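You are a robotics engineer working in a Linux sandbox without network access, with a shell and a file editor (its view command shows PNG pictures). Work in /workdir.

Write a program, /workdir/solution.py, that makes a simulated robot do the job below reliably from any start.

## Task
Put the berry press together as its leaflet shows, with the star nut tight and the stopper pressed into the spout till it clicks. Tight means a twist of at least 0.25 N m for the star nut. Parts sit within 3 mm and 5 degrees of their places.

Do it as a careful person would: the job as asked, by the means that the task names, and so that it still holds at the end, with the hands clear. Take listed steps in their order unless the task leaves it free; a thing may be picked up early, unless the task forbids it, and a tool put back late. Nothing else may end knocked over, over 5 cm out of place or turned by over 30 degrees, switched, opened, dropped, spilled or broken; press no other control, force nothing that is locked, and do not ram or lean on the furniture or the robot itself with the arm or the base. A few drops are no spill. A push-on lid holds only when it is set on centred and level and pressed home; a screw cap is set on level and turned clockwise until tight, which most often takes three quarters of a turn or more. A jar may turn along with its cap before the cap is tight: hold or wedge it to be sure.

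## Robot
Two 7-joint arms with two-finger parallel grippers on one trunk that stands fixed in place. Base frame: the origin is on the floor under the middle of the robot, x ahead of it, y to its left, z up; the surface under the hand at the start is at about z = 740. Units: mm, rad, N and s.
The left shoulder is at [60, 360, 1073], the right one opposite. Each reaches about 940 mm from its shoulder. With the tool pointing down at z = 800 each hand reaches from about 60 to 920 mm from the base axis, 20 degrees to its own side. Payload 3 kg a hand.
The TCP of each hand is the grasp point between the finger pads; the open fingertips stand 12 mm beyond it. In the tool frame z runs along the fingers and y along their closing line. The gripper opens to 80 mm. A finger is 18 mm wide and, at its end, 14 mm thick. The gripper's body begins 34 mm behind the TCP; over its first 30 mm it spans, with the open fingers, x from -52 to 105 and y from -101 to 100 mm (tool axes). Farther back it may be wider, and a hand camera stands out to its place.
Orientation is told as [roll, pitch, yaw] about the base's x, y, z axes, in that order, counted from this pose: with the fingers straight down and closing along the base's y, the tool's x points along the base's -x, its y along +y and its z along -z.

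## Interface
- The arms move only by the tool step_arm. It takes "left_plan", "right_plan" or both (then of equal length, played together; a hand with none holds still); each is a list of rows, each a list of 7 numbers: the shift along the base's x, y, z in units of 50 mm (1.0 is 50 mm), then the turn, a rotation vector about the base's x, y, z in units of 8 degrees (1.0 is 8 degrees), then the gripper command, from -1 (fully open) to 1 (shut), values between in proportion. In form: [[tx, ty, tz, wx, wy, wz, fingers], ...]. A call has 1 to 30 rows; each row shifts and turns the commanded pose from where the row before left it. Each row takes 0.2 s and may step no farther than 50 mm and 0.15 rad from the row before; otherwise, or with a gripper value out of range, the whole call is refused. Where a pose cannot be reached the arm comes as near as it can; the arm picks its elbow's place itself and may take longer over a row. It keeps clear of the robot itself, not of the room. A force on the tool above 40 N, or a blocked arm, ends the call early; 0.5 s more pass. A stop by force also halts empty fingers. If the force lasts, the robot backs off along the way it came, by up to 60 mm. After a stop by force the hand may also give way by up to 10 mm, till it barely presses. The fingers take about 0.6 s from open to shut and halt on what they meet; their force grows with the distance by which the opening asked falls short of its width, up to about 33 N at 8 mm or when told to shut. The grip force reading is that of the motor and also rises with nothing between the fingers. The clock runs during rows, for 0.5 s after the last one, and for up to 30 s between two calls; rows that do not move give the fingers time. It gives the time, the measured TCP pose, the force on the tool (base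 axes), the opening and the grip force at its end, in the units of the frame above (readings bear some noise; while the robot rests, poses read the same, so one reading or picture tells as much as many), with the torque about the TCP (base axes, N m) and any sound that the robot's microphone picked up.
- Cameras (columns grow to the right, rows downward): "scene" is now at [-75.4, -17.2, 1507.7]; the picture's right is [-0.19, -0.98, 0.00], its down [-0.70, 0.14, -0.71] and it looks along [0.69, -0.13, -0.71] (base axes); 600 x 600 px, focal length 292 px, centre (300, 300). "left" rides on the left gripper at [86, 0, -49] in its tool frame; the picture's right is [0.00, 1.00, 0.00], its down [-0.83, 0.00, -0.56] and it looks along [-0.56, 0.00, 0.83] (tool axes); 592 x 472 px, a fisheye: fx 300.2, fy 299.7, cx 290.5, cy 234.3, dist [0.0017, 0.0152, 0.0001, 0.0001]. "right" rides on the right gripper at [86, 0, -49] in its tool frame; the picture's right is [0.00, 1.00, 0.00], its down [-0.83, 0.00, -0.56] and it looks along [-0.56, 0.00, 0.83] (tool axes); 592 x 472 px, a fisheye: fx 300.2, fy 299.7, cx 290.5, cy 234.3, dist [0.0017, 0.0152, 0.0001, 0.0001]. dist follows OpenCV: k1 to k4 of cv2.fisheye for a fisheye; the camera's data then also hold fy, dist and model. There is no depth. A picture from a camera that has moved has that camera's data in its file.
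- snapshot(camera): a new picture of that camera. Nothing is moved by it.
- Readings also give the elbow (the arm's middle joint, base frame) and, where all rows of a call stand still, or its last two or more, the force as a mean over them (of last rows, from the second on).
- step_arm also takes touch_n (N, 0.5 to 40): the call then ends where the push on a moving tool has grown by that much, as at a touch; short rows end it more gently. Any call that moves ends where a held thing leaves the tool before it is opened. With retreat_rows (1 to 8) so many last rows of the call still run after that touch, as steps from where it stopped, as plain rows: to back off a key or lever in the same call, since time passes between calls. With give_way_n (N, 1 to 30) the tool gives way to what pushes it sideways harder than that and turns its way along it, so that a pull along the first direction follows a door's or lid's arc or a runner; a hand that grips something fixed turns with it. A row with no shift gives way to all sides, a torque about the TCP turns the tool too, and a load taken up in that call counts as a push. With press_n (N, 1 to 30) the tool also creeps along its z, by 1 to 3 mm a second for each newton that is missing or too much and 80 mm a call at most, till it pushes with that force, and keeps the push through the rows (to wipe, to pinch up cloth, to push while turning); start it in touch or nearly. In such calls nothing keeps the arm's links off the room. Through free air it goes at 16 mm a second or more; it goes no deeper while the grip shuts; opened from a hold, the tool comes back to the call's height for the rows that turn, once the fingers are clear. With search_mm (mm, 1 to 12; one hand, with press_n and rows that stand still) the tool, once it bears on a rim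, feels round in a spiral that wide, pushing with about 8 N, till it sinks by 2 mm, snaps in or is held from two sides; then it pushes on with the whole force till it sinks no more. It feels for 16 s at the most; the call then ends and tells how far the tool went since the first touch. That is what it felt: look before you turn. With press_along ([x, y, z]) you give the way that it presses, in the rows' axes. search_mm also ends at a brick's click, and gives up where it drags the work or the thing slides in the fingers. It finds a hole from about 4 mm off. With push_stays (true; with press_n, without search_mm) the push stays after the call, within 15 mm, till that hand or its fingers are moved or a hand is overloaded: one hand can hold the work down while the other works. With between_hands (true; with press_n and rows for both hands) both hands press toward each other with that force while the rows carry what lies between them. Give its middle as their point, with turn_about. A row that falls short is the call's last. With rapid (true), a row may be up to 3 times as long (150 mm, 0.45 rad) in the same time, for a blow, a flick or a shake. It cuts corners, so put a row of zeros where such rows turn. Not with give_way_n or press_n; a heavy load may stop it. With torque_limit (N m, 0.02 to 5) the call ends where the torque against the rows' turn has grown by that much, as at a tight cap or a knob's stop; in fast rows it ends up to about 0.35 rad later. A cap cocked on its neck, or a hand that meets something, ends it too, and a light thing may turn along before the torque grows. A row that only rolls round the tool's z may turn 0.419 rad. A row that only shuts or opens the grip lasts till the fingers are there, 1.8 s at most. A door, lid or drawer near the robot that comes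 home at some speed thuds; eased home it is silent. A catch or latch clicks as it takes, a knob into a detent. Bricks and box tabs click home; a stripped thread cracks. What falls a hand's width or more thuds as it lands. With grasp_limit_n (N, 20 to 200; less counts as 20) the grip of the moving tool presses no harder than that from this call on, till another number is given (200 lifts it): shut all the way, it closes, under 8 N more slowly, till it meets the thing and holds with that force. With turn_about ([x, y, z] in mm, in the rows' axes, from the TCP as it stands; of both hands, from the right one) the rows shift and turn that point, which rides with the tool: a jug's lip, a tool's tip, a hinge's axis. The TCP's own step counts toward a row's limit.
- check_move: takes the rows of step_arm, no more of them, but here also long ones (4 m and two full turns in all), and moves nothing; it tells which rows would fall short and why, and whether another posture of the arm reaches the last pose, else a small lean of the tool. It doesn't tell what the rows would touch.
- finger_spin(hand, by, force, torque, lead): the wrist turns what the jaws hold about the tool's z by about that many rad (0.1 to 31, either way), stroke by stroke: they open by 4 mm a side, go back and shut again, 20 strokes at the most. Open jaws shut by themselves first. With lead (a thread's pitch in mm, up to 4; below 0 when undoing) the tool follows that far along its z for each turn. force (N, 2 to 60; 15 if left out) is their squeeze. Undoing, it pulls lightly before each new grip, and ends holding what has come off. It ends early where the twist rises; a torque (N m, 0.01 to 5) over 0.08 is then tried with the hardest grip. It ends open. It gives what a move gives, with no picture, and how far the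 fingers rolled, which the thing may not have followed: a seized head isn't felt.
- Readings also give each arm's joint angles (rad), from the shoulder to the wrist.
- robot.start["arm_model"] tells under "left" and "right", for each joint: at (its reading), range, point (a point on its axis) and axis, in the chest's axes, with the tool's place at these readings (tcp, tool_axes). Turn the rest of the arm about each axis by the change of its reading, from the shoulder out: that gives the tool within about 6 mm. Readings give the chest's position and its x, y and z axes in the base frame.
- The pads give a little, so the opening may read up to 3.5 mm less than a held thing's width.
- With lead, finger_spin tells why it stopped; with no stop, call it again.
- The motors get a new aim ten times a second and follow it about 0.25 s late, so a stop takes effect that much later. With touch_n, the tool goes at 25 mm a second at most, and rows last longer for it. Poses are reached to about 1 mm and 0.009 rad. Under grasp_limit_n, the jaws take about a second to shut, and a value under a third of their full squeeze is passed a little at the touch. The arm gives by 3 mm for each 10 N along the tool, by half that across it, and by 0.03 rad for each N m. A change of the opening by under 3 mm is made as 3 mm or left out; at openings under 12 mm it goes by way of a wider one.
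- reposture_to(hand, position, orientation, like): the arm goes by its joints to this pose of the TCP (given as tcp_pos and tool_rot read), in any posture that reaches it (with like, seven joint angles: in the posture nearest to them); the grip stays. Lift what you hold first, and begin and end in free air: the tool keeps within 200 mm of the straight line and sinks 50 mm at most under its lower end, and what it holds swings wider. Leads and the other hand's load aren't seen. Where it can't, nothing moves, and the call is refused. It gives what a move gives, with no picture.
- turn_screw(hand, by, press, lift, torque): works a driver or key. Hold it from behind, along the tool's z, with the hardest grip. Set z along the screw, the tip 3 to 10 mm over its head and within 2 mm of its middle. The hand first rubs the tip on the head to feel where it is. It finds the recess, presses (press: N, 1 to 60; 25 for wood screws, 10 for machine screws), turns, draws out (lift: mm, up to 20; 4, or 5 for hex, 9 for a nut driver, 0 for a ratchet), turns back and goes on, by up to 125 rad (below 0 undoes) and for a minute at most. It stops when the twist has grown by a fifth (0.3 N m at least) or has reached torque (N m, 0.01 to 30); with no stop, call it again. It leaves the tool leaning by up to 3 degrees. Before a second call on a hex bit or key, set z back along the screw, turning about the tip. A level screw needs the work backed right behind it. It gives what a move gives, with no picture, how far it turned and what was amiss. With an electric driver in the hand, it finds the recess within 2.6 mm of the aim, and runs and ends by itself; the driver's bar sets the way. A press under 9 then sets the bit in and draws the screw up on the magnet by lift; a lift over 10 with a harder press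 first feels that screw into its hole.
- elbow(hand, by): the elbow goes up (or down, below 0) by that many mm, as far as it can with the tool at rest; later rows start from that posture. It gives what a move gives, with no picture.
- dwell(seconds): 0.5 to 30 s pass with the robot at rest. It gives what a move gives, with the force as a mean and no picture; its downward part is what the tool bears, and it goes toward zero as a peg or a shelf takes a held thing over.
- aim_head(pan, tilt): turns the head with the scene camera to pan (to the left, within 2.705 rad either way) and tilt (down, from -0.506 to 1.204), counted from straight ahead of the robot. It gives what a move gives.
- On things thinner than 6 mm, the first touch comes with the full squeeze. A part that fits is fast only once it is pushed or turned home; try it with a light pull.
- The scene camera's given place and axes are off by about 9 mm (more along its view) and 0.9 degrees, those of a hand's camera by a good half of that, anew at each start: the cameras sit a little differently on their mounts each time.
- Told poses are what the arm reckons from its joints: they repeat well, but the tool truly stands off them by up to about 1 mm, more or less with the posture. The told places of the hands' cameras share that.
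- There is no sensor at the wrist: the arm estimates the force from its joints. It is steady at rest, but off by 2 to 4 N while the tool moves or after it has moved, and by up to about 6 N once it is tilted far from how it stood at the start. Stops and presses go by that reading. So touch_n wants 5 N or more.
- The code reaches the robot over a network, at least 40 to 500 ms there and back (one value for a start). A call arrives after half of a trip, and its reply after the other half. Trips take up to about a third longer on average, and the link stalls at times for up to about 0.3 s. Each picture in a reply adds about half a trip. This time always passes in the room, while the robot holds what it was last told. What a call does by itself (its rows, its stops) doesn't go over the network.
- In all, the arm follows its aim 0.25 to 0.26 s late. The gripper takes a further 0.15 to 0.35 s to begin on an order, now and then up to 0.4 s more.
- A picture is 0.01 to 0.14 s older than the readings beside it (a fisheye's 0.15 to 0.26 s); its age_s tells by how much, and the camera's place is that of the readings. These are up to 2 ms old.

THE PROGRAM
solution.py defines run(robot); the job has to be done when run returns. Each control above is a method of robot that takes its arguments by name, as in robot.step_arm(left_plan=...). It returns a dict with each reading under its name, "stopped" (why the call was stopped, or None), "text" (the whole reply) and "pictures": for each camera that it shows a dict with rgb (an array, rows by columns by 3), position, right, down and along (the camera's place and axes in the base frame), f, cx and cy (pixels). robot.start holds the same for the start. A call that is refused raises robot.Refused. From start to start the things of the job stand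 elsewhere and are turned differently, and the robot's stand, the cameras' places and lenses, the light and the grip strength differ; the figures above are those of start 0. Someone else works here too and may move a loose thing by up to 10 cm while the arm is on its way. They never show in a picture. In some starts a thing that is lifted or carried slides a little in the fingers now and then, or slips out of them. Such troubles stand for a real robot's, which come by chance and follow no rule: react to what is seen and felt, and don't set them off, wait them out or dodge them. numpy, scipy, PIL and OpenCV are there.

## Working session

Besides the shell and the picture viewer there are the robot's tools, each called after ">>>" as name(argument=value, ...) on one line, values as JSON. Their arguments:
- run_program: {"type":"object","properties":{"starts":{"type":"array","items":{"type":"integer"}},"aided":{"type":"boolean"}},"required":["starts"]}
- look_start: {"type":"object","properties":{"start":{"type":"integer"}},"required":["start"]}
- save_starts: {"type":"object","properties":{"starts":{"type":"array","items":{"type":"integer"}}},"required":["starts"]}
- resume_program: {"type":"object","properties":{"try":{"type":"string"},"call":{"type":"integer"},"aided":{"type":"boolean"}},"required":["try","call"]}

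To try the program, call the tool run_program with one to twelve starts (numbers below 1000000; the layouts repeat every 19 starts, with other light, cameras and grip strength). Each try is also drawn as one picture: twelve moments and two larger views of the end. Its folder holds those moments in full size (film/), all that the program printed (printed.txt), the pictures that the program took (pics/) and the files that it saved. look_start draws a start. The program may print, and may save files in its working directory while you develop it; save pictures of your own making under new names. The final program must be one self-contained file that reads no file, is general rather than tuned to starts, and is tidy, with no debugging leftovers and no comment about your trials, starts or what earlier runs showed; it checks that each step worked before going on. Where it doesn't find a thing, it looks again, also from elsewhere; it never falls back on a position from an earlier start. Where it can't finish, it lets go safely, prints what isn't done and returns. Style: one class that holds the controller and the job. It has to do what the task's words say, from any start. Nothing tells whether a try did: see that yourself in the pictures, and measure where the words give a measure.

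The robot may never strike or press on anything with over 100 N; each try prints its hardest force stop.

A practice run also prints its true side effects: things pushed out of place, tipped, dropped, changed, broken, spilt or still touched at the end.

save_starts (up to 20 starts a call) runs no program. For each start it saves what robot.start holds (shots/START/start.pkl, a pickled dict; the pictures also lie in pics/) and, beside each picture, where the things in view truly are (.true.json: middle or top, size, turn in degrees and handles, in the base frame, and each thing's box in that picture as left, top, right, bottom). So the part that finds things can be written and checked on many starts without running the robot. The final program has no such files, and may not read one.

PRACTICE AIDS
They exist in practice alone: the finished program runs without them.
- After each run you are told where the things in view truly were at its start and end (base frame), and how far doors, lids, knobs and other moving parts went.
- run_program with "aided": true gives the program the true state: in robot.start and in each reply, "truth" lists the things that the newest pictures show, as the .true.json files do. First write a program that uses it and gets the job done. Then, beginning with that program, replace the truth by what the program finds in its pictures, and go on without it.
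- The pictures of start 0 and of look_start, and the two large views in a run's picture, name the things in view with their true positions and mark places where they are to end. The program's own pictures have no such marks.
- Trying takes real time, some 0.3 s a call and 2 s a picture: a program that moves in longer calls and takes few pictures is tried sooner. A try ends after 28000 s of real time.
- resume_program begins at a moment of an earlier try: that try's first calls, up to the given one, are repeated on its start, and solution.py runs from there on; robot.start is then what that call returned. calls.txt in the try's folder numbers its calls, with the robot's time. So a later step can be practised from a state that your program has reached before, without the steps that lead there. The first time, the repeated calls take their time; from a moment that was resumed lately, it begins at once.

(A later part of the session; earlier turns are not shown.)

```bash
cd /workdir; cat parts/1_geometry.py parts/2_models.py
```

```text
"""Puts the berry press together in the order of its leaflet.

Things are modelled as boxes and tubes. The same solids give the outlines that are fitted to the
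pictures, tell what hides what, and keep the hands clear. Poses are 4 x 4 matrices in mm and rad.
"""
from functools import cache, partial
from itertools import product
from types import SimpleNamespace

import cv2
import numpy as np
from scipy.spatial.transform import Rotation

DEG = np.pi / 180
UP = np.array([0.0, 0.0, 1.0])
TABLE = 740.0
HANDS = ("left", "right")
TRIES = 8
inv = np.linalg.inv
norm = np.linalg.norm


def frame(at=(0, 0, 0), turn=(0, 0, 0)):
    """A pose from a position and a rotation vector."""
    pose = np.eye(4)
    pose[:3, :3] = Rotation.from_rotvec(turn).as_matrix()
    pose[:3, 3] = at
    return pose


def upright(x=0.0, y=0.0, z=0.0, yaw=0.0):
    return frame((x, y, z), (0, 0, yaw))


def carry(pose, points):
    return np.asarray(points) @ pose[:3, :3].T + pose[:3, 3]


def turn_of(pose):
    return Rotation.from_matrix(pose[:3, :3]).as_rotvec()


def yaw_of(pose):
    """The part of a pose's turn that is about the vertical."""
    return np.arctan2(pose[1, 0] - pose[0, 1], pose[0, 0] + pose[1, 1])


def tilt_of(pose):
    return np.arccos(np.clip(pose[2, 2], -1, 1))


def raised(pose, by):
    return frame(by * UP) @ pose


def backed(tool, by):
    return tool @ frame(-by * UP)


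def at_least(pose, z):
    return raised(pose, max(0.0, z - pose[2, 3]))


def apart(one, other):
    return norm(one[:3, 3] - other[:3, 3])


def wrap(angle, period=2 * np.pi):
    return (angle + period / 2) % period - period / 2


def grid(xs, ys, z):
    x, y = np.meshgrid(xs, ys, indexing="ij")
    return np.stack([x, y, np.full(x.shape, z)], -1).astype(float)


def lattice(step, x=0, y=0, z=0):
    """Shifts in even steps, up to x, y and z either way."""
    axes = [step * np.arange(-(span // step), span // step + 1) for span in (x, y, z)]
    return np.stack(np.meshgrid(*axes, indexing="ij"), -1).reshape(-1, 3)


def box(x, y, z, pose=np.eye(4)):
    """A box from its extents along the axes of a pose."""
    span = np.array([x, y, z], float)
    return SimpleNamespace(pose=pose @ frame(span.mean(1)), half=np.ptp(span, axis=1) / 2, bore=None, lobes=0)


def tube(radius, bore, z, x=0.0, y=0.0, lobes=0.0):
    """An upright tube; lobes is the height of six waves round its outside."""
    half = np.array([radius, radius, (z[1] - z[0]) / 2], float)
    return SimpleNamespace(pose=frame((x, y, np.mean(z))), half=half, bore=bore, lobes=lobes)


def placed(pose, solids):
    return [SimpleNamespace(**{**vars(solid), "pose": pose @ solid.pose}) for solid in solids]


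def clearance(solids, points, limit=150.0):
    """The distance of each point from the nearest solid, negative inside and limit at most."""
    nearest = np.full(points.shape[:-1], limit)
    low, high = points.reshape(-1, 3).min(0, initial=1e4), points.reshape(-1, 3).max(0, initial=-1e4)
    for solid in solids:
        middle = solid.pose[:3, 3]
        if norm(middle - np.clip(middle, low, high)) > norm(solid.half) + limit:
            continue
        gap = np.abs((points - middle) @ solid.pose[:3, :3])
        if solid.bore is not None:
            radius = np.hypot(gap[..., 0], gap[..., 1])
            gap[..., 0] = np.maximum(radius - solid.lobes, solid.half[0] + (solid.bore or -1e3) - radius)
            gap[..., 1] = -1e3
        gap -= solid.half
        nearest = np.minimum(nearest, norm(np.maximum(gap, 0), axis=-1) + np.minimum(gap.max(-1), 0))
    return nearest


def hidden(solids, eye, points, margin=-0.2):
    """Tells which points lie behind a solid, grown by a margin, as seen from the eye."""
    covered = np.zeros(len(points), bool)
    for solid in solids:
        back = inv(solid.pose)
        start = carry(back, eye)
        ray = carry(back, points) - start + 1e-9
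        half = solid.half + margin
        near, far = np.sort([(-half - start) / ray, (half - start) / ray], axis=0)
        enter, leave = np.maximum(near.max(1), 0), np.minimum(far.min(1), 1)
        if solid.bore is not None:
            square = (ray[:, :2] ** 2).sum(1)
            middle = -ray[:, :2] @ start[:2] / square
            miss = start[:2] @ start[:2] - middle ** 2 * square
            outer, inner = (np.sqrt(np.maximum(radius ** 2 - miss, 0) / square)
                            for radius in (half[0] - solid.lobes, solid.bore and solid.bore - margin))
            enter, leave = np.maximum(enter, middle - outer), np.minimum(leave, middle + outer)
            leave[(enter >= middle - inner) & (leave <= middle + inner)] = -1
        covered |= leave > enter
    return covered


def line(start, end, spacing, shade=0):
    """Edge marks along a line: rows of point, direction and shade (1 where the right is brighter)."""
    start, way = np.array(start, float), np.subtract(end, start)
    count = max(2, round(norm(way) / spacing))
    points = start + way * (np.arange(count)[:, None] + 0.8) / (count + 0.6)
    return np.c_[points, np.tile([*way / norm(way), shade], (count, 1))]


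def ring(radius, z, spacing, shade=0, x=0.0, lobes=0.0):
    """Edge marks round a level circle, counter-clockwise."""
    angle = np.linspace(0, 2 * np.pi, max(12, round(2 * np.pi * radius / spacing)), endpoint=False)
    circle = (radius + lobes * np.cos(6 * angle)) * np.exp(1j * angle)
    way = np.roll(circle, -1) - np.roll(circle, 1)
    way /= abs(way)
    ones = np.ones_like(angle)
    return np.c_[x + circle.real, circle.imag, z * ones, way.real, way.imag, 0 * ones, shade * ones]


def carry_marks(pose, marks):
    return np.c_[carry(pose, marks[:, :3]), marks[:, 3:6] @ pose[:3, :3].T, marks[:, 6]]


def outline(solids, eye, spacing):
    """Edge marks on the edges and silhouettes of solids, hidden ones included."""
    found = []
    for solid in solids:
        half, marks = solid.half, []
        if solid.bore is None:
            for axis in np.flatnonzero(half > 1.5):
                for corner in ([1, 1, 1], [1, 1, -1], [1, -1, 1], [1, -1, -1]):
                    end = np.roll(corner, axis) * half
                    marks.append(line(end - 2 * half[axis] * np.eye(3)[axis], end, spacing))
        else:
            for z in (-half[2], half[2]):
                marks.append(ring(half[0], z, spacing, lobes=solid.lobes))
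                if solid.bore:
                    marks.append(ring(solid.bore, z, spacing))
            x, y, _ = carry(inv(solid.pose), eye)
            if np.hypot(x, y) > half[0] and not solid.lobes:
                for side in (-1, 1):
                    rim = half[0] * np.exp(1j * (np.arctan2(y, x) + side * np.arccos(half[0] / np.hypot(x, y))))
                    marks.append(line((rim.real, rim.imag, -half[2]), (rim.real, rim.imag, half[2]), spacing))
        found.append(carry_marks(solid.pose, np.concatenate(marks)))
    return np.concatenate(found)


def sample(image, pixels):
    """Interpolates an image at any array of pixel positions."""
    flat = pixels.reshape(-1, 2).astype(np.float32)
    rows = np.pad(flat, ((0, 1000 - len(flat) % 1000), (0, 0))).reshape(-1, 1000, 2)
    values = cv2.remap(image, rows, None, cv2.INTER_LINEAR)
    return values.reshape(-1, *image.shape[2:])[:len(flat)].reshape(pixels.shape[:-1] + image.shape[2:])


# Each thing stands on z = 0 of its own frame. Seats are in the frame of the base, whose spout points along -x.
SPOUT = -114.0
SPINDLE_TOP = 183.7
BLOCK_TOP = 14.6
SOCKETS = [upright(yaw=k * 30 * DEG) @ upright(60, 0, 22) for k in range(12)]
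SEATS = {
    "base": [upright()], "disc": [upright(z=40)], "stave": SOCKETS, "hoop": [upright(z=106)],
    "plunger": [upright(z=61)], "spacer": [upright(z=113), upright(z=135)], "washer": [upright(z=157)],
    "nut": [upright(z=162)], "stopper": [upright(SPOUT, 0, 25)],
}
SLOTS = [upright(x, y, 6) for x in (-42, 0, 42) for y in (-60, -20, 20, 60)]
SHAPES = {
    "base": [tube(5.73, 0, (40, SPINDLE_TOP)), tube(99.75, 93.6, (0, 36)), tube(72, 0, (0, 39)),
             tube(14.8, 7.55, (0, 36), x=SPOUT), box((-14, 14), (-126, 126), (0, 14))],
    "disc": [tube(49.9, 6.4, (0, 5.1)), tube(13, 6.4, (5.1, 21.1))],
    "stave": [box((-6, 6), (-10.9, 10.9), (1, 99.7))],
    "hoop": [tube(72.9, 56.9, (16.1, 19.1)), tube(72.9, 69, (0, 16.1))],
    "plunger": [tube(48.6, 6.4, (0, 12.5)), tube(16.9, 6.4, (12.5, 52.3))],
    "spacer": [tube(22.9, 8.4, (0, 22)), tube(18, 6.4, (2, 20))],
    "washer": [tube(17.9, 7.3, (0, 5.2))],
    "nut": [tube(24, 6.1, (11.7, 25.8), lobes=2), tube(12, 6.1, (0, 11.7))],
    "stopper": [tube(10.7, 0, (11.3, 26)), tube(6.7, 0, (1.3, 11.3))],
    "rack": [box((-66.5, 66.5), (-84, 84), (0, 26.2))],
    "block": [box((-25, 25), (-29.7, 29.7), (0, 5.5)), box((-25, 25), (-11, 11), (5.5, BLOCK_TOP))],
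    "leaflet": [box((0, 3), (-209, 209), (0, 297), frame(turn=(0, 28 * DEG, 0))), box((0, 200), (-209, 209), (0, 3))],
    "pumpkin": [tube(90, 0, (0, 110)), tube(25, 0, (110, 165))],
}
# Mean and spread of log brightness, log red / green and log blue / green, against the table top.
COLOURS = {
    "base": ((-0.85, -0.33, -0.03), (0.5, 0.14, 0.15)),
    "disc": ((-0.2, -0.05, 0.12), (0.6, 0.06, 0.06)),
    "stave": ((-0.35, 0.19, -0.26), (0.4, 0.07, 0.09)),
    "hoop": ((-0.2, -0.03, 0.11), (0.5, 0.05, 0.05)),
    "plunger": ((-0.22, 0.11, -0.08), (0.3, 0.045, 0.08)),
    "spacer": ((-0.93, 0.2, -0.11), (0.3, 0.09, 0.12)),
    "washer": ((-0.3, 0.18, -0.85), (0.7, 0.14, 0.3)),
    "nut": ((-0.7, 0.95, 0.05), (0.6, 0.35, 0.25)),
    "pumpkin": ((-0.7, 0.7, -0.5), (0.5, 0.2, 0.25)),
    "stopper": ((-1.5, -0.04, 0.14), (0.45, 0.12, 0.16)),
}
LOOKALIKES = {"disc": ["hoop"], "hoop": ["disc"], "plunger": ["rack", "block"]}
REVERSIBLE = ("stave", "spacer", "washer")
# The point held, the TCP's distance behind it, the width there, and the tool's pitches for fitting, best first.
LEANING = (0, 10, 20, -10, -20, -30, -40)
GRIPS = {
    "disc": ((0, 0, 13), 9, 26, LEANING), "stave": ((-1, 0, 93), 9, 22, (0,)),
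    "hoop": ((0, -65, 20), 3.5, 16, (-50,)), "plunger": ((0, 0, 43), 9, 34, LEANING),
    "spacer": ((0, 0, 11), 9, 46, LEANING), "washer": ((0, 0, 2.6), 7, 36, LEANING),
    "nut": ((0, 0, 18.7), 3.3, 52, (0,)), "stopper": ((0, 0, 18.4), 6.6, 22, (20, -70)),
}
STEEPEST = 53 * DEG
# The table, the walls behind it and to its left, in the frame of the base that is bolted to it.
ROOM = [box((-250, 445), (-1500, 635), (-40, 0)), box((465, 600), (-1500, 1500), (0, 900)),
        box((-900, 600), (690, 800), (0, 900))]
SHOULDERS = {"left": np.array([60, 360, 1073]), "right": np.array([60, -360, 1073])}
SIDES = {"left": 1, "right": -1}
CAMERA = np.array([[0, -0.8267, -0.5627, 86], [1, 0, 0, 0], [0, -0.5627, 0.8267, -49], [0, 0, 0, 1]])
TOOL_DOWN = np.diag([-1.0, 1.0, -1.0, 1.0])
# Palm, plug, camera, its bracket and the wrist in the tool frame.
HAND = [box((-20, 20), (-102, 102), (-62, -34)), box((-32, 32), (-102, 102), (-100, -62)),
        box((-52, -20), (-15, 15), (-75, -45)), box((-22, 22), (-21, 21), (-25, 0), CAMERA),
        box((20, 90), (-20, 20), (-100, -75)), tube(55, 0, (-270, -100))]


def base_marks():
    """The sharp edges on top of the base: sockets, collar, rim and spout."""
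    corners = [(-6.6, -11.55, 17.5), (6.6, -11.55, 17.5), (6.6, 11.55, 17.5), (-6.6, 11.55, 17.5)]
    socket = [line(corners[k - 1], corners[k], 4.5, 1) for k in range(4)]
    socket.append(line((11.5, -17, 18.3), (11.5, 17, 18.3), 6, -1))
    marks = [carry_marks(pose, np.concatenate(socket)) for pose in SOCKETS]
    marks += [ring(99.75, 36, 5), ring(93.6, 36, 5, 1), ring(14.8, 36, 4, x=SPOUT), ring(7.55, 36, 3, 1, x=SPOUT)]
    return np.concatenate(marks)


def middle_of(name, pose):
    """A thing's frame, moved half way up it."""
    ends = [solid.pose[2, 3] + side * solid.half[2] for solid in SHAPES[name] for side in (1, -1)]
    return pose @ upright(z=(min(ends) + max(ends)) / 2)


def reverse(name, pose):
    """The same pose of a reversible part, told from its other end."""
    middle = middle_of(name, np.eye(4))
    return pose @ middle @ frame(turn=(np.pi, 0, 0)) @ inv(middle)


def is_at(name, pose, seat):
    return apart(middle_of(name, pose), middle_of(name, seat)) < 3.5 and tilt_of(pose) < 5 * DEG


def all_round(pose, step=15):
    return [pose @ upright(yaw=yaw * DEG) for yaw in range(0, 360, step)]


@cache
def grips(name):
    """Ways to hold a part, in its frame. A direct one serves to fit it; any other, to stand it up."""
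    point, back, width, pitches = GRIPS[name]
    stave, found = name == "stave", []
    for yaw in range(0, 360, 90 if stave else 15):
        for pitch in range(-180, 180, 10):
            for down in (0, 15, 30, 43) if stave else (0,):
                pose = upright(yaw=yaw * DEG) @ backed(tool_at(point - down * UP, 0, pitch * DEG), back)
                thin = stave and yaw % 180 > 0
                direct = pitch in pitches and not (thin or down)
                lean = max(0, -50 - pitch, pitch - (50 if stave else 20))
                found.append(SimpleNamespace(pose=pose, width=12 if thin else width, direct=direct,
                                             cost=abs(pitch - pitches[0]) * 0.7 if direct else 2 * lean + down / 3))
    return found


def fingers(opening):
    """Both fingers in the tool frame: each a pad and a shank that slants outward."""
    one = [box((-9, 9), (0, 14), (-9, 12)), box((-10, 10), (-7, 7), (-34, 0), frame((0, 9, -7), (30 * DEG, 0, 0)))]
    return [solid for yaw in (0, np.pi) for solid in placed(upright(yaw=yaw) @ upright(y=opening / 2), one)]


def gripper(opening):
    return fingers(opening) + HAND


def skin(solids, spacing=12):
    """Points along the edges of solids."""
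    return outline(solids, 1e3 * UP, spacing)[:, :3] if solids else np.zeros((0, 3))


def tool_at(at, yaw=0.0, pitch=0.0):
    """A tool pose with the fingers down; a pitch points them forward, away from the camera."""
    return upright(*at, yaw) @ frame(turn=(0, -pitch, 0)) @ TOOL_DOWN


def winding(hand, tool):
    """The tool's yaw as the wrist has to wind for it, and the last joint's angle. The arms are mirrored."""
    x, y, _ = carry(tool, -210 * UP) - SHOULDERS[hand]
    twist = wrap(SIDES[hand] * (yaw_of(tool @ TOOL_DOWN) - np.arctan2(y, x)) + 45 * DEG) - 45 * DEG
    return SIDES[hand] * twist + np.arctan2(y, x), twist


def wrist(hand, tool):
    """The wrist's distance from the shoulder, and the tool's bend below the forearm with the elbow up."""
    way = carry(tool, -210 * UP) - SHOULDERS[hand]
    across = way - way @ tool[:3, 2] * tool[:3, 2]
    way -= 88 * across / norm(across)
    span, out = norm(way), norm(way[:2])
    forearm = np.arctan2(way[2], out) - np.arccos(min(1, (span ** 2 + 47600) / (786 * span))) - 12 * DEG
    return span, forearm - np.arctan2(tool[2, 2], tool[:2, 2] @ way[:2] / out)


def in_reach(hand, tool):
    return 240 < wrist(hand, tool)[0] < 717 and -3.58 < winding(hand, tool)[1] < 2.0


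def strain(hand, tool):
    """How awkward a pose is: the arm stretched, the wrist wound up or so straight that it may turn over."""
    span, bend = wrist(hand, tool)
    return max(0, span - 690) / 4 + abs(winding(hand, tool)[1]) + 10 * max(0, 0.25 - bend)


def between(hand, start, end, stride):
    """Poses along a straight line, stride mm apart at most, with the wrist turning the way its range allows."""
    ends = []
    for tool in (start, end):
        yaw = winding(hand, tool)[0]
        ends.append(np.r_[tool[:3, 3], yaw, turn_of(upright(yaw=-yaw) @ tool @ TOOL_DOWN)])
    way = ends[1] - ends[0]
    count = int(np.ceil(max(1, norm(way[:3]), 285 * (abs(way[3]) + norm(way[4:]))) / stride))
    return [upright(*value[:4]) @ frame(turn=value[4:]) @ TOOL_DOWN for value in np.linspace(*ends, count + 1)[1:]]


BASE_MARKS = base_marks()
```

```bash
cd /workdir; cat parts/3_motion.py parts/4_vision.py
```

```text
class BerryPress:
    """The controller and the job. A step that goes wrong raises RuntimeError and is tried again."""

    def __init__(self, robot):
        self.robot = robot
        self.state = robot.start
        self.troubles = (RuntimeError, ValueError, robot.Refused)
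        self.sounds = []
        self.aim = {hand: self.tool(hand) for hand in HANDS}
        self.opening = dict.fromkeys(HANDS, 80.0)
        self.mount = {camera: np.eye(4) for camera in (*HANDS, "scene")}
        self.light = {camera: np.full(3, 150.0) for camera in self.mount}
        self.bench = upright(550, 0, TABLE)
        self.base = {}
        self.things = []
        self.hand = "left"
        self.load = None
        self.doubt = 0
        self.dice = np.random.default_rng(0)

    # ------------------------------------------------------------------ moving

    def tool(self, hand):
        turn = Rotation.from_euler("xyz", self.state[hand + "_tool_rot"]).as_rotvec()
        return frame(self.state[hand + "_tcp_pos"], turn) @ TOOL_DOWN

    def width(self, hand):
        return self.state[hand + "_gripper_width"]

    def send(self, control, **arguments):
        self.state = getattr(self.robot, control)(**arguments)
        self.sounds += [text for text in self.state["text"].splitlines() if text.startswith("heard")]

    def follow(self, hand, measured, share=1.0):
        """Draws the record of the commanded pose toward a measured one."""
        change = inv(self.aim[hand]) @ measured
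        self.aim[hand] = self.aim[hand] @ frame(share * change[:3, 3], share * turn_of(change))

    def rows(self, hand, poses):
        steps = zip([self.aim[hand], *poses], poses)
        return [[float(value) for value in (*(end - start)[:3, 3] / 50, *turn_of(end @ inv(start)) / (8 * DEG),
                                            1 - self.opening[hand] / 40)] for start, end in steps]

    def play(self, hand, poses, **options):
        """Sends the tool through poses, a row each. Tells whether it got through without a stop."""
        for first in range(0, len(poses), 30):
            batch = poses[first:first + 30]
            self.send("step_arm", **{hand + "_plan": self.rows(hand, batch)}, **options)
            cut_short = self.state["stopped"] or "out of reach" in self.state["text"]
            self.aim[hand] = self.tool(hand) if cut_short else batch[-1]
            self.check_load()
            if cut_short:
                return False
        return True

    def check_load(self):
        if self.load and (self.width(self.hand) < self.load.width - 6 or "left the tool" in str(self.state["stopped"])):
            raise RuntimeError(f"the {self.let_go().name} slipped out of the fingers")

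    def let_go(self):
        """Notes that the held thing is on its own, and has to be seen before its place counts as known."""
        load, self.load = self.load, None
        load.thing.pose, load.thing.lost = self.aim[self.hand] @ load.pose, True
        return load.thing

    def path(self, hand, corners, stride=40):
        corners = [self.aim[hand], *corners]
        return [pose for start, end in zip(corners, corners[1:]) if not np.allclose(start, end)
                for pose in between(hand, start, end, stride)]

    def move(self, hand, *corners, stride=40):
        """Goes through free air along straight lines."""
        self.play(hand, self.path(hand, corners, stride) + [corners[-1]])
        if self.state["stopped"] or apart(self.aim[hand], corners[-1]) > 6:
            raise RuntimeError(f"the {hand} arm did not get to its aim: {self.state['stopped'] or 'out of reach'}")

    def feel(self, hand, goal, speed, touch):
        """Goes to a pose at speed mm/s. Tells whether it got there without a push of touch newtons."""
        return self.play(hand, self.path(hand, [goal], speed / 5), touch_n=touch)

    def grip(self, hand, opening):
        self.opening[hand] = opening
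        self.play(hand, [self.aim[hand]])

    def reaches(self, hand, goal):
        """Tells whether the arm can come down to a pose from where it is."""
        if not (in_reach(hand, goal) and in_reach(hand, raised(goal, 50))):
            return False
        self.use(hand)
        poses = self.path(hand, [raised(self.aim[hand], 50), raised(goal, 100), goal], 110)
        return "short" not in self.robot.check_move(**{hand + "_plan": self.rows(hand, poses)})["text"]

    def obstacles(self, *but):
        """The solids of all things whose place is known, but for those named and the one held."""
        but = [*but, self.load and self.load.thing]
        things = [thing for thing in self.things if not thing.lost and not any(thing is other for other in but)]
        return [solid for thing in things for solid in self.solids(thing)]

    def solids(self, thing):
        return placed(thing.pose if thing.seat is None else self.bench @ thing.seat, SHAPES[thing.name])

    def moving(self, hand):
        """The solids that ride with a tool."""
        held = placed(self.load.pose, SHAPES[self.load.thing.name]) if self.load and hand == self.hand else []
        return gripper(max(self.opening[hand], self.width(hand))) + held

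    def gauge(self, moving, *but):
        """A function that tells how far solids that ride with the tool stay from everything at a tool pose."""
        fixed = self.obstacles(*but) + placed(self.bench, ROOM)
        points, corners = skin(moving, 9), skin(self.obstacles(*but), 9)

        def room(tool):
            near = corners[norm(corners - tool[:3, 3], axis=1) < 220]
            return min(clearance(fixed, carry(tool, points), 30).min(),
                       clearance(moving, carry(inv(tool), near), 30).min(initial=30))

        return room

    def rest(self, hand):
        return tool_at((540, self.bench[1, 3] + 420 * SIDES[hand], 1130))

    def straighten(self, hand):
        """Takes a plain posture again where the wrist has turned over or the elbow has wandered toward the wall."""
        joints, high = self.state[hand + "_joint angles"], at_least(self.aim[hand], 1100 if self.load else 1040)
        if abs(joints[4]) > 2:
            side = np.cross(high[:3, 3] - SHOULDERS[hand], UP)
            high[:3, :3] = frame(turn=side / norm(side) * (wrist(hand, high)[1] + 0.2))[:3, :3] @ high[:3, :3]
        elif abs(joints[2]) < 0.6 or self.load or not in_reach(hand, high):
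            return
        self.move(hand, high)
        self.send("reposture_to", hand=hand, position=self.rest(hand)[:3, 3].tolist(), orientation=[0, 0, 0],
                  like=[0, 0, 0, 2, 0, 1.2, 0])
        self.aim[hand] = self.tool(hand)

    def travel(self, hand, goal):
        """Goes to a pose over whatever stands between, no higher than need be but clear above loose parts."""
        self.straighten(hand)
        room, points, heights = self.gauge(self.moving(hand)), skin(self.moving(hand)), []
        poses = [self.aim[hand], *between(hand, self.aim[hand], goal, 13)]
        for pose in poses:
            pose = raised(pose, max(0, TABLE + 60 - carry(pose, points)[:, 2].min()))
            while (room(pose) < 14 or wrist(hand, pose)[1] < 0.12) and pose[2, 3] < 1150:
                pose = raised(pose, 10)
            heights.append(pose[2, 3])
        heights = np.minimum(np.maximum.accumulate(heights), np.maximum.accumulate(heights[::-1])[::-1])
        corners = [at_least(poses[k], heights[max(k - 4, 0):k + 5].max()) for k in (*range(0, len(poses), 3), len(poses) - 1)]
        self.move(hand, *corners, goal)

    def park(self, hand):
        if apart(self.aim[hand], self.rest(hand)) > 20:
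            self.travel(hand, self.rest(hand))

    def use(self, hand):
        """Gets the other hand out of the way, and takes the base to stand where this one has seen it."""
        self.park(HANDS[hand == "left"])
        self.hand, self.bench = hand, self.base.get(hand, self.bench)

    def whim(self):
        """Chance that varies the choices, the more so the more tries have failed."""
        return self.doubt * self.dice.normal()

    def view_of(self, hand, point, distance, yaw=0.0, pitch=0.0):
        """A picture with this point in its middle."""
        turn = tool_at((0, 0, 0), yaw + self.whim() * DEG, pitch)
        self.use(hand)
        self.travel(hand, frame(point - carry(turn @ CAMERA, distance * UP)) @ turn)
        return self.look(hand)

    def views_round(self, point):
        """Pictures of a place from above and from all sides that a hand can get to."""
        hand = min(HANDS, key=lambda hand: norm(point - SHOULDERS[hand]))
        self.use(hand)
        self.opening[hand] = 80
        room, views = self.gauge(gripper(80)), []
        for side in (-110, 110j, 110, -110j, 0):
            eye = (point[0] + side.real, point[1] + side.imag, TABLE + 300)
            for yaw, pitch in ((0, -25), (50, -25), (-50, -25), (0, 0), (120, -25), (-120, -25)):
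                turn = tool_at((0, 0, 0), yaw * DEG, pitch * DEG)
                tool = frame(eye - (turn @ CAMERA)[:3, 3]) @ turn
                if room(tool) > 14 and self.reaches(hand, tool):
                    self.travel(hand, tool)
                    views.append(self.look(hand))
                    break
        return views

    # ------------------------------------------------------------------ pictures

    def look(self, camera):
        """Takes a picture and prepares it for the search by colour and by edges."""
        self.send("dwell", seconds=0.5)
        picture = self.robot.snapshot(camera=camera)["pictures"][camera]
        told = np.eye(4)
        axes = np.transpose([picture["right"], picture["down"], picture["along"]])
        told[:3, :3], told[:3, 3] = Rotation.from_matrix(axes).as_matrix(), picture["position"]
        image = cv2.GaussianBlur(np.asarray(picture["rgb"], np.float32), (0, 0), 0.6)
        view = SimpleNamespace(
            camera=camera, told=told, tool=told @ inv(CAMERA),
            focal=np.array([picture["f"], picture.get("fy", picture["f"])]),
            centre=np.array([picture["cx"], picture["cy"]]),
            fisheye=picture["dist"] if picture.get("model") == "fisheye" else None)
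        if camera in HANDS:
            self.follow(camera, view.tool, 0.5)
        view.mask = self.open_pixels(view, image.shape[:2])
        table = self.table_colour(view, image)
        view.image = image * np.float32(150 / table.mean())
        logs = np.log((image + 4) / (table + 4)).astype(np.float32)
        view.colour = np.dstack([logs.mean(2), logs[..., 0] - logs[..., 1], logs[..., 2] - logs[..., 1]])
        across, down = (cv2.Sobel(view.image, -1, dx, 1 - dx) / 8 for dx in (1, 0))
        tensor = np.dstack([(across ** 2 - down ** 2).mean(2), (2 * across * down).mean(2)])
        strength = (across ** 2 + down ** 2).mean(2)
        view.grain = tensor * (view.mask / (strength + 12))[..., None]
        return view

    def open_pixels(self, view, size):
        """The pixels that show the room, not the hand itself or the corners of the lens."""
        mask = np.zeros(size, np.float32)
        mask[3:-3, 3:-3] = 1
        if view.camera in HANDS:
            rows, columns = np.indices(size)
            mask[np.hypot(columns - view.centre[0], rows - view.centre[1]) > 315] = 0
            mask[rows > 432 - 0.0006 * (columns - view.centre[0]) ** 2] = 0
            for solid in placed(view.tool, fingers(self.width(view.camera))):
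                hull = cv2.convexHull(self.project(view, skin([solid], 4)).astype(np.int32))
                cv2.fillConvexPoly(mask, hull, 0)
                cv2.polylines(mask, [hull], True, 0, 11)
        return mask

    def table_colour(self, view, image):
        """The colour of the bare table top near the camera, which stands for the light."""
        points = carry(self.bench, grid(range(-200, 200, 15), range(-500, 500, 15), 0).reshape(-1, 3))
        pixels = self.project(view, points)
        shown = sample(view.mask, pixels) > 0.9
        if shown.sum() > 100:
            nearest = np.argsort(norm(points[shown] - view.told[:3, 3], axis=1))[:900]
            colours = sample(image, pixels[shown][nearest])
            self.light[view.camera] = np.median(colours[colours.sum(1) >= np.quantile(colours.sum(1), 0.3)], axis=0)
        return self.light[view.camera]

    def eye(self, view):
        return view.told @ self.mount[view.camera]

    def project(self, view, points):
        seen = carry(inv(self.eye(view)), points)
        if view.fisheye is None:
            scale = 1 / np.maximum(seen[..., 2], 1e-3)
        else:
            radius = np.hypot(seen[..., 0], seen[..., 1]) + 1e-9
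            angle = np.arctan2(radius, seen[..., 2])
            scale = angle * np.polyval([*view.fisheye[::-1], 1], angle * angle) / radius
        return view.centre + view.focal * seen[..., :2] * scale[..., None]

    # ------------------------------------------------------------------ finding things

    def marks(self, view, solids, pose, others=()):
        """The edge marks of a thing that this view can show, in the thing's frame."""
        eye = carry(inv(pose), self.eye(view)[:3, 3])
        spacing = max(2.0, norm(eye - solids[0].pose[:3, 3]) / 70, max(solid.half.max() for solid in solids) / 25)
        if solids is SHAPES["base"]:
            marks = np.concatenate([BASE_MARKS, outline(solids[:1], eye, 6)])
        else:
            marks = outline(solids, eye, spacing)
        marks = marks[sample(view.mask, self.project(view, carry(pose, marks[:, :3]))) > 0.9]
        return marks[~hidden([*solids, *placed(inv(pose), others)], eye, marks[:, :3])]

    def likeness(self, views, solids, pose, shifts=np.zeros((1, 3)), others=()):
        """How well the pictures' edges follow a thing's outline (0 to 1), for each shift of its pose."""
        total, count = np.zeros(len(shifts)), 10
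        for view in views:
            marks = carry_marks(pose, self.marks(view, solids, pose, others))
            way = self.project(view, marks[:, :3] + marks[:, 3:6]) - self.project(view, marks[:, :3])
            double = 2 * np.arctan2(way[:, 1], way[:, 0])
            grain = sample(view.grain, self.project(view, marks[:, :3] + shifts[:, None]))
            total -= grain[..., 0] @ np.cos(double) + grain[..., 1] @ np.sin(double)
            count += len(marks)
        return total / count

    def scan(self, views, solids, poses, shifts, others=()):
        """The one of these poses, at any of these shifts, that the pictures' edges follow best."""
        scores = np.array([self.likeness(views, solids, pose, shifts, others) for pose in poses])
        best, shift = np.unravel_index(scores.argmax(), scores.shape)
        return frame(shifts[shift]) @ poses[best]

    def match(self, view, solids, pose, reach, others=()):
        """Pairs each edge mark with the picture's edge beside it, up to reach pixels away."""
        marks = self.marks(view, solids, pose, others)
        pixels = self.project(view, carry(pose, marks[:, :3]))
        along = self.project(view, carry(pose, marks[:, :3] + 0.3 * marks[:, 3:6])) - pixels
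        along /= norm(along, axis=1, keepdims=True) + 1e-9
        across = np.c_[-along[:, 1], along[:, 0]]
        steps = np.arange(-reach - 1.5, reach + 1.6, 0.5)
        strips = pixels[:, None] + steps[:, None] * across[:, None]
        profile = sum(sample(view.image, strips + side * along[:, None]) for side in (-1, 0, 1)) / 3
        rise, shade = profile[:, 2:] - profile[:, :-2], marks[:, 6:]
        slope = np.where(shade == 0, norm(rise, axis=2) / 3 ** 0.5, np.maximum(rise.mean(2) * shade, 0))
        before, peak, after = slope[:, :-2], slope[:, 1:-1], slope[:, 2:]
        merit = np.sqrt(peak) * (peak >= before) * (peak > after) * np.exp(-0.5 * (steps[2:-2] / reach) ** 2)
        best = np.arange(len(marks)), merit.argmax(1)
        offset = steps[2:-2][best[1]] + (before - after)[best] / np.minimum(4 * (before - 2 * peak + after)[best], -1e-6)
        weight = np.clip((peak[best] - 1) / 4, 0, 1) * (merit[best] > 0)
        return SimpleNamespace(view=view, points=marks[:, :3], across=across, weight=weight,
                               pixels=pixels + np.where(weight > 0, offset, 0)[:, None] * across)

    def fit(self, views, solids, pose, spread, reaches=(4, 3, 2, 1.5), others=(), pivot=None, seeds=None):
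        """Fits a pose to the pictures' edges.

        spread tells how far it may shift (mm) and turn (degrees) about the pivot. With seeds, the
        pose as each view sees it alone, the camera's mount is fitted too.
        """
        pivot, camera = pose if pivot is None else pivot, views[0].camera
        spread = np.array([*spread, 8, 8, 8, 1, 1, 1] if seeds else spread, float)
        spread *= np.resize([1, 1, 1, DEG, DEG, DEG], len(spread))
        free, state = np.flatnonzero(spread), np.zeros(len(spread))

        def pose_at(values):
            if seeds:
                self.mount[camera] = frame(values[6:9], values[9:])
            return pivot @ frame(values[:3], values[3:6]) @ inv(pivot) @ pose

        def errors(values):
            moved = pose_at(values)
            return np.concatenate([((self.project(pair.view, carry(moved, pair.points)) - pair.pixels)
                                    * pair.across).sum(1) for pair in pairs])

        for turn, reach in enumerate(reaches):
            guesses = seeds if seeds and not turn else [pose_at(state)] * len(views)
            pairs = [self.match(view, solids, guess, reach, others) for view, guess in zip(views, guesses)]
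            weight, error = np.concatenate([pair.weight for pair in pairs]), errors(state)
            slopes = np.transpose([(errors(state + 0.01 * spread * np.eye(len(state))[k]) - error) / 0.01 for k in free])
            change, trust = np.zeros(len(free)), weight
            for _ in range(8):
                change = -np.linalg.solve(slopes.T @ (slopes * trust[:, None]) + np.eye(len(free)),
                                          slopes.T @ (trust * error) + state[free] / spread[free])
                trust = weight / (1 + (3 * (error + slopes @ change) / reach) ** 2)
            state[free] += change * spread[free]
        return pose_at(state)

    def tint(self, view, name, points):
        """How much a picture shows a thing's colour at these points (0 to 1), and whether it shows them."""
        (mean, spread), pixels = COLOURS[name], self.project(view, points)
        tint = np.exp(-0.5 * (((sample(view.colour, pixels) - mean) / spread) ** 2).sum(-1))
        return tint, sample(view.mask, pixels) > 0.9

    def tint_from_above(self, views, name, points):
        total, count = np.zeros(points.shape[:-1]), 1e-3
        for view in views:
            (tint, shown), ray = self.tint(view, name, points), self.eye(view)[:3, 3] - points
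            weight = shown * (ray[..., 2] / norm(ray, axis=-1)) ** 4
            total, count = total + weight * tint, count + weight
        return total / count

    def spots(self, views, name, solids, centre, reach, count=4, barred=()):
        """Places round centre where the colours look most like the thing seen from above."""
        step = 3.0
        points = carry(frame(centre), grid(*(np.arange(-span, span + 1, step) for span in reach), 0))
        top = max(solids, key=lambda solid: solid.half[0])
        height, radius = top.pose[2, 3] + top.half[2], top.half[0]
        span = step * np.arange(-((radius + 14) // step), (radius + 14) // step + 1)
        out = norm(grid(span, span, 0), axis=-1)
        face, beside = (out < radius - 1) & (out >= (top.bore or 0)), (out > radius + 5) & (out < radius + 14)
        if (top.bore or 0) > 20:
            beside |= out < top.bore - 8
        score = cv2.filter2D(self.tint_from_above(views, name, points + height * UP), -1, face / face.sum() - beside / beside.sum())
        score[clearance(barred, points + 2 * UP) < 0.7 * radius] = 0
        found = []
        while len(found) < count and score.max() > 0.1:
            best = np.unravel_index(score.argmax(), score.shape)
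            found.append((points[best], score[best]))
            score[norm(points - points[best], axis=-1) < 1.5 * radius] = 0
        return found


    def evidence(self, views, thing, points):
        """How much the pictures say that a thing fills these points (0 to 1), known things left out."""
        tints, shown = np.transpose([self.tint(view, thing.name, points) for view in views], (1, 0, 2))
        votes = np.where(shown, np.minimum(3 * tints, 1), 0.45)
        likely = np.flatnonzero((votes > 0.5).sum(0) >= min(2, len(views) / 4))
        others, names = self.obstacles(thing), (thing.name, "leaflet", "pumpkin", *LOOKALIKES.get(thing.name, ()))
        alike = self.obstacles(thing, *(other for other in self.things if other.name not in names))
        votes, near = votes[:, likely], points[likely]
        for view, vote in zip(views, votes):
            eye = self.eye(view)[:3, 3]
            vote[hidden(others, eye, near) | hidden(alike, eye, 3 * near - 2 * eye, 1.5)] = 0.45
        found = np.zeros(len(points))
        found[likely] = votes.mean(0) ** 2 * (clearance(others, near, 5) > -1)
        return found

    def guesses(self, views, thing, centre, reach):
        """Poses, in any attitude, in which a thing best fills the space that shows its colour."""
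        solids, step = SHAPES[thing.name], max(3, max(reach) // 90)
        space = lattice(step, *reach, 100) + (*centre[:2], TABLE + 99)
        field = self.evidence(views, thing, space)
        size = 2 * (np.array([*reach, 100]) // step) + 1
        around = lattice(1.5, 84, 84, 108)
        depth = clearance(solids, around)
        body, shell = (self.dice.choice(around[chosen], 100) for chosen in (depth < 0, (depth > 3) & (depth < 7)))
        middle = body.mean(0)
        points, weights = np.r_[body, shell] - middle, np.repeat([0.01, -0.005], 100)

        def score(turns, places):
            cells = np.rint((points @ turns.as_matrix().transpose(0, 2, 1) + places[:, None] - space[0]) / step).astype(int)
            inside = ((cells >= 0) & (cells < size)).all(-1)
            return (field[np.ravel_multi_index(cells.T, size, mode="clip").T] * inside) @ weights

        if not field.any():
            return []
        turns = Rotation.random(12000, self.dice)
        places = self.dice.choice(space, 12000, p=field ** 3 / (field ** 3).sum()) - turns.apply(self.dice.choice(points[:100], 12000))
        best = np.argsort(-score(turns, places))[:150]
        for spread in np.geomspace(1, 0.12, 24):
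            shake = spread * self.dice.normal(size=(150, 20, 6)) * (np.arange(20) > 0)[:, None]
            turns = Rotation.from_rotvec(0.25 * shake[..., 3:].reshape(-1, 3)) * turns[np.repeat(best, 20)]
            places = places[np.repeat(best, 20)] + 6 * shake[..., :3].reshape(-1, 3)
            scores = score(turns, places)
            best = 20 * np.arange(150) + scores.reshape(150, 20).argmax(1)
        found = []
        for k in sorted(best, key=lambda k: -scores[k]):
            pose = frame(places[k], turns[k].as_rotvec()) @ frame(-middle)
            known = [other for other, _ in found]
            known += [reverse(thing.name, other) for other in known if thing.name in REVERSIBLE]
            if scores[k] > 0.1 and all(apart(pose, other) > 15 or pose[:3, 2] @ other[:3, 2] < 0.87 for other in known):
                found.append((pose, scores[k]))
        return found[:12]
```

```bash
cd /workdir; cat parts/5_survey.py; cat parts/7_job.py
```

```text
    def find_standing(self, views, thing, centre, reach):
        """Looks for a round part that stands at the centre's height. Notes its pose if it is there."""
        best = 0.14
        for spot, tint in self.spots(views, thing.name, SHAPES[thing.name], centre, reach, 3, self.obstacles(thing)):
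            near = sorted(views, key=lambda view: norm(view.told[:3, 3] - spot))[:2]
            pose, likeness = self.refine(near, thing, frame(spot), max(0.8, norm(near[0].told[:3, 3] - spot) / 280))
            if likeness > 0.35 and likeness * tint > best:
                best, thing.pose, thing.lost = likeness * tint, pose, False

    def refine(self, views, thing, pose, step):
        """Seeks a part within 14 mm of a pose, in steps so long. Returns its pose and the likeness there."""
        solids, others = SHAPES[thing.name], self.obstacles(thing)
        poses = all_round(pose, 8)[:8] if thing.name == "nut" else [pose]
        spread = (3, 3, 1, 1.5, 1.5) if tilt_of(pose) > 0.001 else (3, 3, 0, 0, 0)
        pose = self.scan(views, solids, poses, lattice(step, 14, 14), others)
        pivot = frame(middle_of(thing.name, pose)[:3, 3])
        pose = self.fit(views, solids, pose, (*spread, 3 * (thing.name in ("nut", "stave"))), (3, 2, 1.5), others, pivot)
        return pose, self.likeness(views, solids, pose, others=others)[0]

    def find_tumbled(self, views, thing, centre):
        """Looks for a part that may lie or lean anyhow. Notes its pose if it is there."""
        name, solids, others, best = thing.name, SHAPES[thing.name], self.obstacles(thing), 0.0
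        for pose, tint in self.guesses(views, thing, centre, (170, 170)):
            poses = all_round(pose, 12)[:{"stave": 15, "nut": 5}.get(name, 1)]
            pose = self.scan(views, solids, poses, lattice(1.5, 3, 3, 6), others)
            spread = (3, 3, 3, 6, 6, 8 * (len(poses) > 1))
            for reach, steps in ((0, (4, 3, 3)), (20, (3, 2, 1.5))):
                pose = self.scan(views, solids, [pose], lattice(1, z=reach) @ pose[:3, :3].T, others)
                pose = self.fit(views, solids, pose, spread, steps, others, middle_of(name, pose))
            likeness = self.likeness(views, solids, pose, others=others)[0]
            if likeness > 0.37 and likeness * tint ** 0.5 > best and carry(pose, skin(solids, 4))[:, 2].min() > TABLE - 3:
                best, thing.pose, thing.lost = likeness * tint ** 0.5, pose, False
        if name in REVERSIBLE and thing.pose[2, 2] < 0:
            thing.pose = reverse(name, thing.pose)
        for floor in (TABLE, TABLE + BLOCK_TOP * (name == "washer")):
            if tilt_of(thing.pose) < 4 * DEG and abs(thing.pose[2, 3] - floor) < 2.5:
                thing.pose = upright(*middle_of(name, thing.pose)[:2, 3], floor, yaw_of(thing.pose))

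    # ------------------------------------------------------------------ getting to know the table

    def add(self, name, pose, lost=False, slot=None):
        self.things.append(SimpleNamespace(name=name, pose=pose, lost=lost, slot=slot, seat=None))
        return self.things[-1]

    def named(self, name):
        return [thing for thing in self.things if thing.name == name]

    def loose(self):
        return [thing for thing in self.things if thing.name in GRIPS and thing.seat is None]

    def free_seats(self, name):
        return [seat for seat in SEATS[name] if not any(thing.seat is seat for thing in self.things)]

    def spot_base(self, view, reach):
        spots = self.spots([view], "base", [tube(99, 0, (0, 36))], self.bench[:3, 3], reach, 1)
        if not spots or spots[0][1] < 0.25:
            raise RuntimeError("the base of the press is not in sight")
        return spots[0][0]

    def see_base(self, view):
        """The pose of the empty base as one picture shows it."""
        spot = self.spot_base(view, (190, 190))
        poses = [upright(*spot, yaw * DEG) for yaw in range(-12, 13, 3)]
        pose = self.scan([view], SHAPES["base"], poses, lattice(2, 12, 12))
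        return self.fit([view], SHAPES["base"], pose, (10, 10, 10, 1, 1, 3))

    def table_views(self, hand):
        """Two pictures that cover this hand's half of the table."""
        return [self.view_of(hand, carry(self.bench, (x, 270 * SIDES[hand], 0)), 434, pitch=-15 * DEG) for x in (-45, 195)]

    def whole_table(self, z=0.0):
        return carry(self.bench, (95, 0, z)), (345, 630)

    def calibrate(self, hand, views):
        """Fits the base's pose and the camera's mount to pictures of the base from several sides."""
        self.bench = frame(self.spot_base(views[0], (190, 190)))
        middle = self.bench[:3, 3] + 40 * UP
        views = views + [self.view_of(hand, middle, 290, SIDES[hand] * yaw * DEG) for yaw in (55, -120, 0)]
        self.travel(hand, tool_at(middle + (-95, 0, 95)))
        views.append(self.look(hand))
        seeds = [self.see_base(view) for view in views]
        start = upright(*seeds[-1][:2, 3], TABLE, yaw_of(seeds[-1]))
        pose = self.fit(views, SHAPES["base"], start, (30, 30, 0, 0, 0, 5), (2, 5, 4, 3, 2, 1.5, 1.5), seeds=seeds)
        if np.median([self.likeness([view], SHAPES["base"], pose) for view in views]) < 0.55:
            raise RuntimeError("the pictures of the base do not agree")
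        self.base[hand] = self.bench = self.named("base")[0].pose = pose

    def survey(self):
        """Finds the base, calibrates both hands on it and finds everything else on the table."""
        for hand in HANDS:
            self.move(hand, at_least(self.aim[hand], 1080))
            self.park(hand)
        if self.doubt:
            self.send("aim_head", pan=self.dice.uniform(-0.4, 0.4), tilt=0.8)
        self.things, self.base, views = [], {}, []
        self.bench = frame(self.spot_base(self.look("scene"), (400, 500)))
        base = self.add("base", self.bench)
        for hand in HANDS:
            views += self.table_views(hand)
            self.calibrate(hand, views[-2:])
        self.find_furniture(views)
        for name in ("hoop", "disc", "plunger", "nut", "spacer", "spacer", "washer", "stopper"):
            self.find_standing(views, self.add(name, self.bench, lost=True), *self.whole_table(BLOCK_TOP * (name == "washer")))
        self.see_block(views)
        base.seat = SEATS["base"][0]
        for thing in self.loose():
            if thing.lost:
                raise RuntimeError(f"the {thing.name} is not in sight")

    def find_furniture(self, views):
        """Finds the leaflet, the pumpkin and the rack with its staves."""
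        poses = [self.bench @ upright(225, 0, 0, yaw * DEG) for yaw in range(-10, 11, 2)]
        leaflet = self.scan(views, SHAPES["leaflet"], poses, lattice(3, 45, 135), self.obstacles())
        self.add("leaflet", self.fit(views, SHAPES["leaflet"], leaflet, (5, 5, 0, 0, 0, 2)))
        for spot, _ in self.spots(views, "pumpkin", SHAPES["pumpkin"], *self.whole_table(), 1, self.obstacles()):
            self.add("pumpkin", frame(spot))
        for spot, _ in self.spots(views, "stave", [tube(80, 0, (0, 70))], *self.whole_table(), 1, self.obstacles()):
            self.add("rack", frame(spot))
            for slot in SLOTS:
                self.add("stave", frame(spot) @ slot, slot=slot)
            if self.find_rack(views, 90, 42):
                return
        raise RuntimeError("the rack of staves is not in sight")

    def find_rack(self, views, turn, reach):
        """Seeks the rack up to turn degrees and reach mm from its last pose."""
        rack = self.named("rack")[0]
        near = sorted(views, key=lambda view: apart(view.told, rack.pose))[:2]
        tops = [box((-6, 6), (-11, 11), (99, 100), thing.slot) for thing in self.things if thing.slot is not None]
        poses = [rack.pose @ upright(yaw=yaw * DEG) for yaw in range(-turn, turn, 4)]
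        return self.see_rack(near, self.scan(near, SHAPES["rack"] + tops, poses, lattice(3, reach, reach)))

    def see_rack(self, views, pose):
        """Refines the pose of the rack and the staves in it. Tells whether they are there."""
        rack, staves = self.named("rack")[0], [thing for thing in self.things if thing.slot is not None]
        solids = SHAPES["rack"] + [solid for stave in staves for solid in placed(stave.slot, SHAPES["stave"])]
        others = self.obstacles(rack, *staves)
        pose = self.scan(views, solids, [pose], lattice(1, 4, 4), others)
        pose = self.fit(views, solids, pose, (3, 3, 0, 0, 0, 3), (3, 2, 1.5), others)
        if self.likeness(views, solids, pose, others=others)[0] < 0.3:
            return False
        rack.pose = pose
        for stave in staves:
            stave.pose = pose @ stave.slot
        return True

    def see_block(self, views):
        """Finds how the block under the washer is turned."""
        washer = self.named("washer")[0]
        if not washer.lost and abs(washer.pose[2, 3] - TABLE - BLOCK_TOP) < 0.01:
            self.things = [thing for thing in self.things if thing.name != "block"]
            poses = all_round(upright(*washer.pose[:2, 3], TABLE), 4)[:45]
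            self.add("block", self.scan(views, SHAPES["block"], poses, lattice(1, 2, 2), self.obstacles()))

    def look_over(self, place):
        """Checks the loose things round a place, and looks there for those that have got away."""
        views, rack = self.views_round(place), self.named("rack")[0]
        if len(views) < 2:
            return
        if norm((rack.pose[:3, 3] - place)[:2]) < 220 and not self.see_rack(views, rack.pose):
            self.find_rack(views, 32, 105)
        for thing in self.loose():
            if not thing.lost and norm((thing.pose[:3, 3] - place)[:2]) < 150:
                pose, likeness = self.refine(views, thing, thing.pose, 2)
                if likeness < 0.3 or apart(pose, thing.pose) > 5:
                    thing.lost, thing.slot = True, None
        for thing in self.loose():
            if thing.lost:
                self.find_tumbled(views, thing, place)
                if thing.name == "washer":
                    self.see_block(views)
                for seat in self.free_seats(thing.name) if not thing.lost else ():
                    if thing.name not in ("nut", "stopper") and is_at(thing.name, thing.pose, self.bench @ seat):
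                        thing.seat = seat

    def search_table(self, thing):
        """Looks for a part wherever its colour shows, and after repeated failure all over the table."""
        views = [view for hand in HANDS for view in self.table_views(hand)]
        places = [pose[:3, 3] for pose, _ in self.guesses(views, thing, *self.whole_table())]
        if self.doubt > 2:
            places += list(carry(self.bench, grid((-110, 170), (-450, -150, 150, 450), 0).reshape(-1, 3)))
        while places and thing.lost:
            self.look_over(places[0])
            places = [place for place in places if norm((place - places[0])[:2]) > 100]

    # ------------------------------------------------------------------ the job

    def slide_on(self, name):
        """Threads a part on the spindle, lowers it as far as the palm allows and lets it slide home."""
        seat, mouths = self.free_seats(name)[0], all_round(upright(z=SPINDLE_TOP))
        self.take(name, mouths)
        self.enter(self.best_mouth(mouths), 8, 11)
        self.lower(seat)
        self.confirm(self.release(), seat)

    def set_stave(self):
        """Starts a stave in a socket and lets it down the last bit, as the fingers do not fit between staves.

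        The sockets farthest from the rack come first, so that no stave is carried over the others.
        """
        seats = sorted(self.free_seats("stave"), key=lambda seat: -apart(self.bench @ seat, self.named("rack")[0].pose))
        self.take("stave", [mouth for seat in seats for mouth in all_round(raised(seat, 18), 180)])
        for seat in seats:
            mouth = self.best_mouth(all_round(raised(seat, 18), 180))
            if mouth is not None:
                break
        inside = mouth is not None and self.camera_out(self.tool_for(mouth)) < 60
        self.enter(mouth, 6.5, 9, 82 if inside else 7)
        stave = self.release()
        if inside:
            self.move(self.hand, raised(self.aim[self.hand], 80))
        self.confirm(stave, seat)

    def set_hoop(self):
        """Brings the hoop down over the staves with the hand leaning past the spindle."""
        seat = SEATS["hoop"][0]
        mouths = all_round(raised(seat, 16))
        self.take("hoop", mouths)
        self.enter(self.best_mouth(mouths), 6.5, 8)
        self.confirm(self.release(), seat)

    def screw_nut(self):
        mouths = all_round(upright(z=SPINDLE_TOP))
        self.take("nut", mouths)
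        hand, nut = self.hand, self.load.thing
        if norm((nut.pose - self.bench)[:2, 3]) > 4:
            self.enter(self.best_mouth(mouths), 8, 11)
            self.feel(hand, raised(self.aim[hand], -10), 5, 6)
        self.let_go()
        self.opening[hand] = 72
        for _ in range(8):
            self.send("finger_spin", hand=hand, by=31, force=20, torque=0.5, lead=1.75)
            self.follow(hand, self.tool(hand))
            if self.state["stopped"]:
                break
        if "twist" not in str(self.state["stopped"]):
            raise RuntimeError("the nut does not get tight")
        self.confirm(nut, SEATS["nut"][0])

    def press_stopper(self):
        """Stands the stopper in the spout and presses on its top, leaning out to clear the hoop."""
        seat = SEATS["stopper"][0]
        mouths = all_round(raised(seat, 11))
        self.take("stopper", mouths)
        self.enter(self.best_mouth(mouths), 7, 7)
        hand, stopper = self.hand, self.release()
        self.move(hand, backed(self.aim[hand], 30), stride=10)
        self.grip(hand, 0)
        tips = self.best_of([self.bench @ turned @ tool_at((4.4, 0, 41), 0, 20 * DEG) for turned in all_round(seat)])
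        if tips is None:
            raise RuntimeError("the fingers cannot get on top of the stopper")
        self.travel(hand, raised(tips, 12))
        self.feel(hand, raised(tips, -2), 5, 5)
        self.sounds = []
        for _ in range(16):
            if not self.play(hand, [raised(self.aim[hand], -1)]) or self.sounds:
                break
        self.move(hand, raised(tips, 15), stride=5)
        if not any("snap" in sound or "click" in sound for sound in self.sounds[-1:]):
            raise RuntimeError("the stopper did not click")
        self.opening[hand] = 50
        self.move(hand, raised(tips, 25), stride=5)
        self.confirm(stopper, seat)

    def empty_hand(self):
        """Sets down what is held, on the table or else on whatever is right below, and lifts the hand clear."""
        hand = self.hand
        if self.load:
            try:
                self.grip(hand, 0)
                self.put_down()
            except self.troubles as trouble:
                print(trouble)
        if self.load:
            self.feel(hand, raised(self.aim[hand], TABLE - self.aim[hand][2, 3]), 15, 7)
            self.release()
        self.play(hand, self.path(hand, [raised(self.aim[hand], 30)], 15))

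    def recover(self, place):
        """Looks over the place of a trouble and finds again what has got away."""
        lost = [thing for thing in self.loose() if thing.lost]
        if not lost:
            self.look_over(place)
        for thing in lost:
            if thing.lost:
                self.look_over(thing.pose[:3, 3])
        for thing in self.loose():
            if thing.lost:
                self.search_table(thing)

    def undone(self):
        return [name for name in SEATS if self.free_seats(name)]

    def assemble(self):
        steps = {"base": self.survey, "stave": self.set_stave, "hoop": self.set_hoop,
                 "nut": self.screw_nut, "stopper": self.press_stopper}
        while self.undone() and self.doubt < TRIES:
            try:
                place = self.aim[self.hand][:3, 3]
                self.empty_hand()
                if self.doubt and "base" not in self.undone():
                    self.recover(place)
                for name in self.undone()[:1]:
                    steps.get(name, partial(self.slide_on, name))()
                self.doubt = 0
            except self.troubles as trouble:
                print(f"Trouble: {trouble}.")
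                self.doubt += 1
        for finish in (self.empty_hand, *(partial(self.park, hand) for hand in HANDS)):
            try:
                finish()
            except self.troubles as trouble:
                print(f"Trouble: {trouble}.")
        print("Not done: " + ", ".join(self.undone()) + "." if self.undone() else "The press is put together.")


def run(robot):
    BerryPress(robot).assemble()
```

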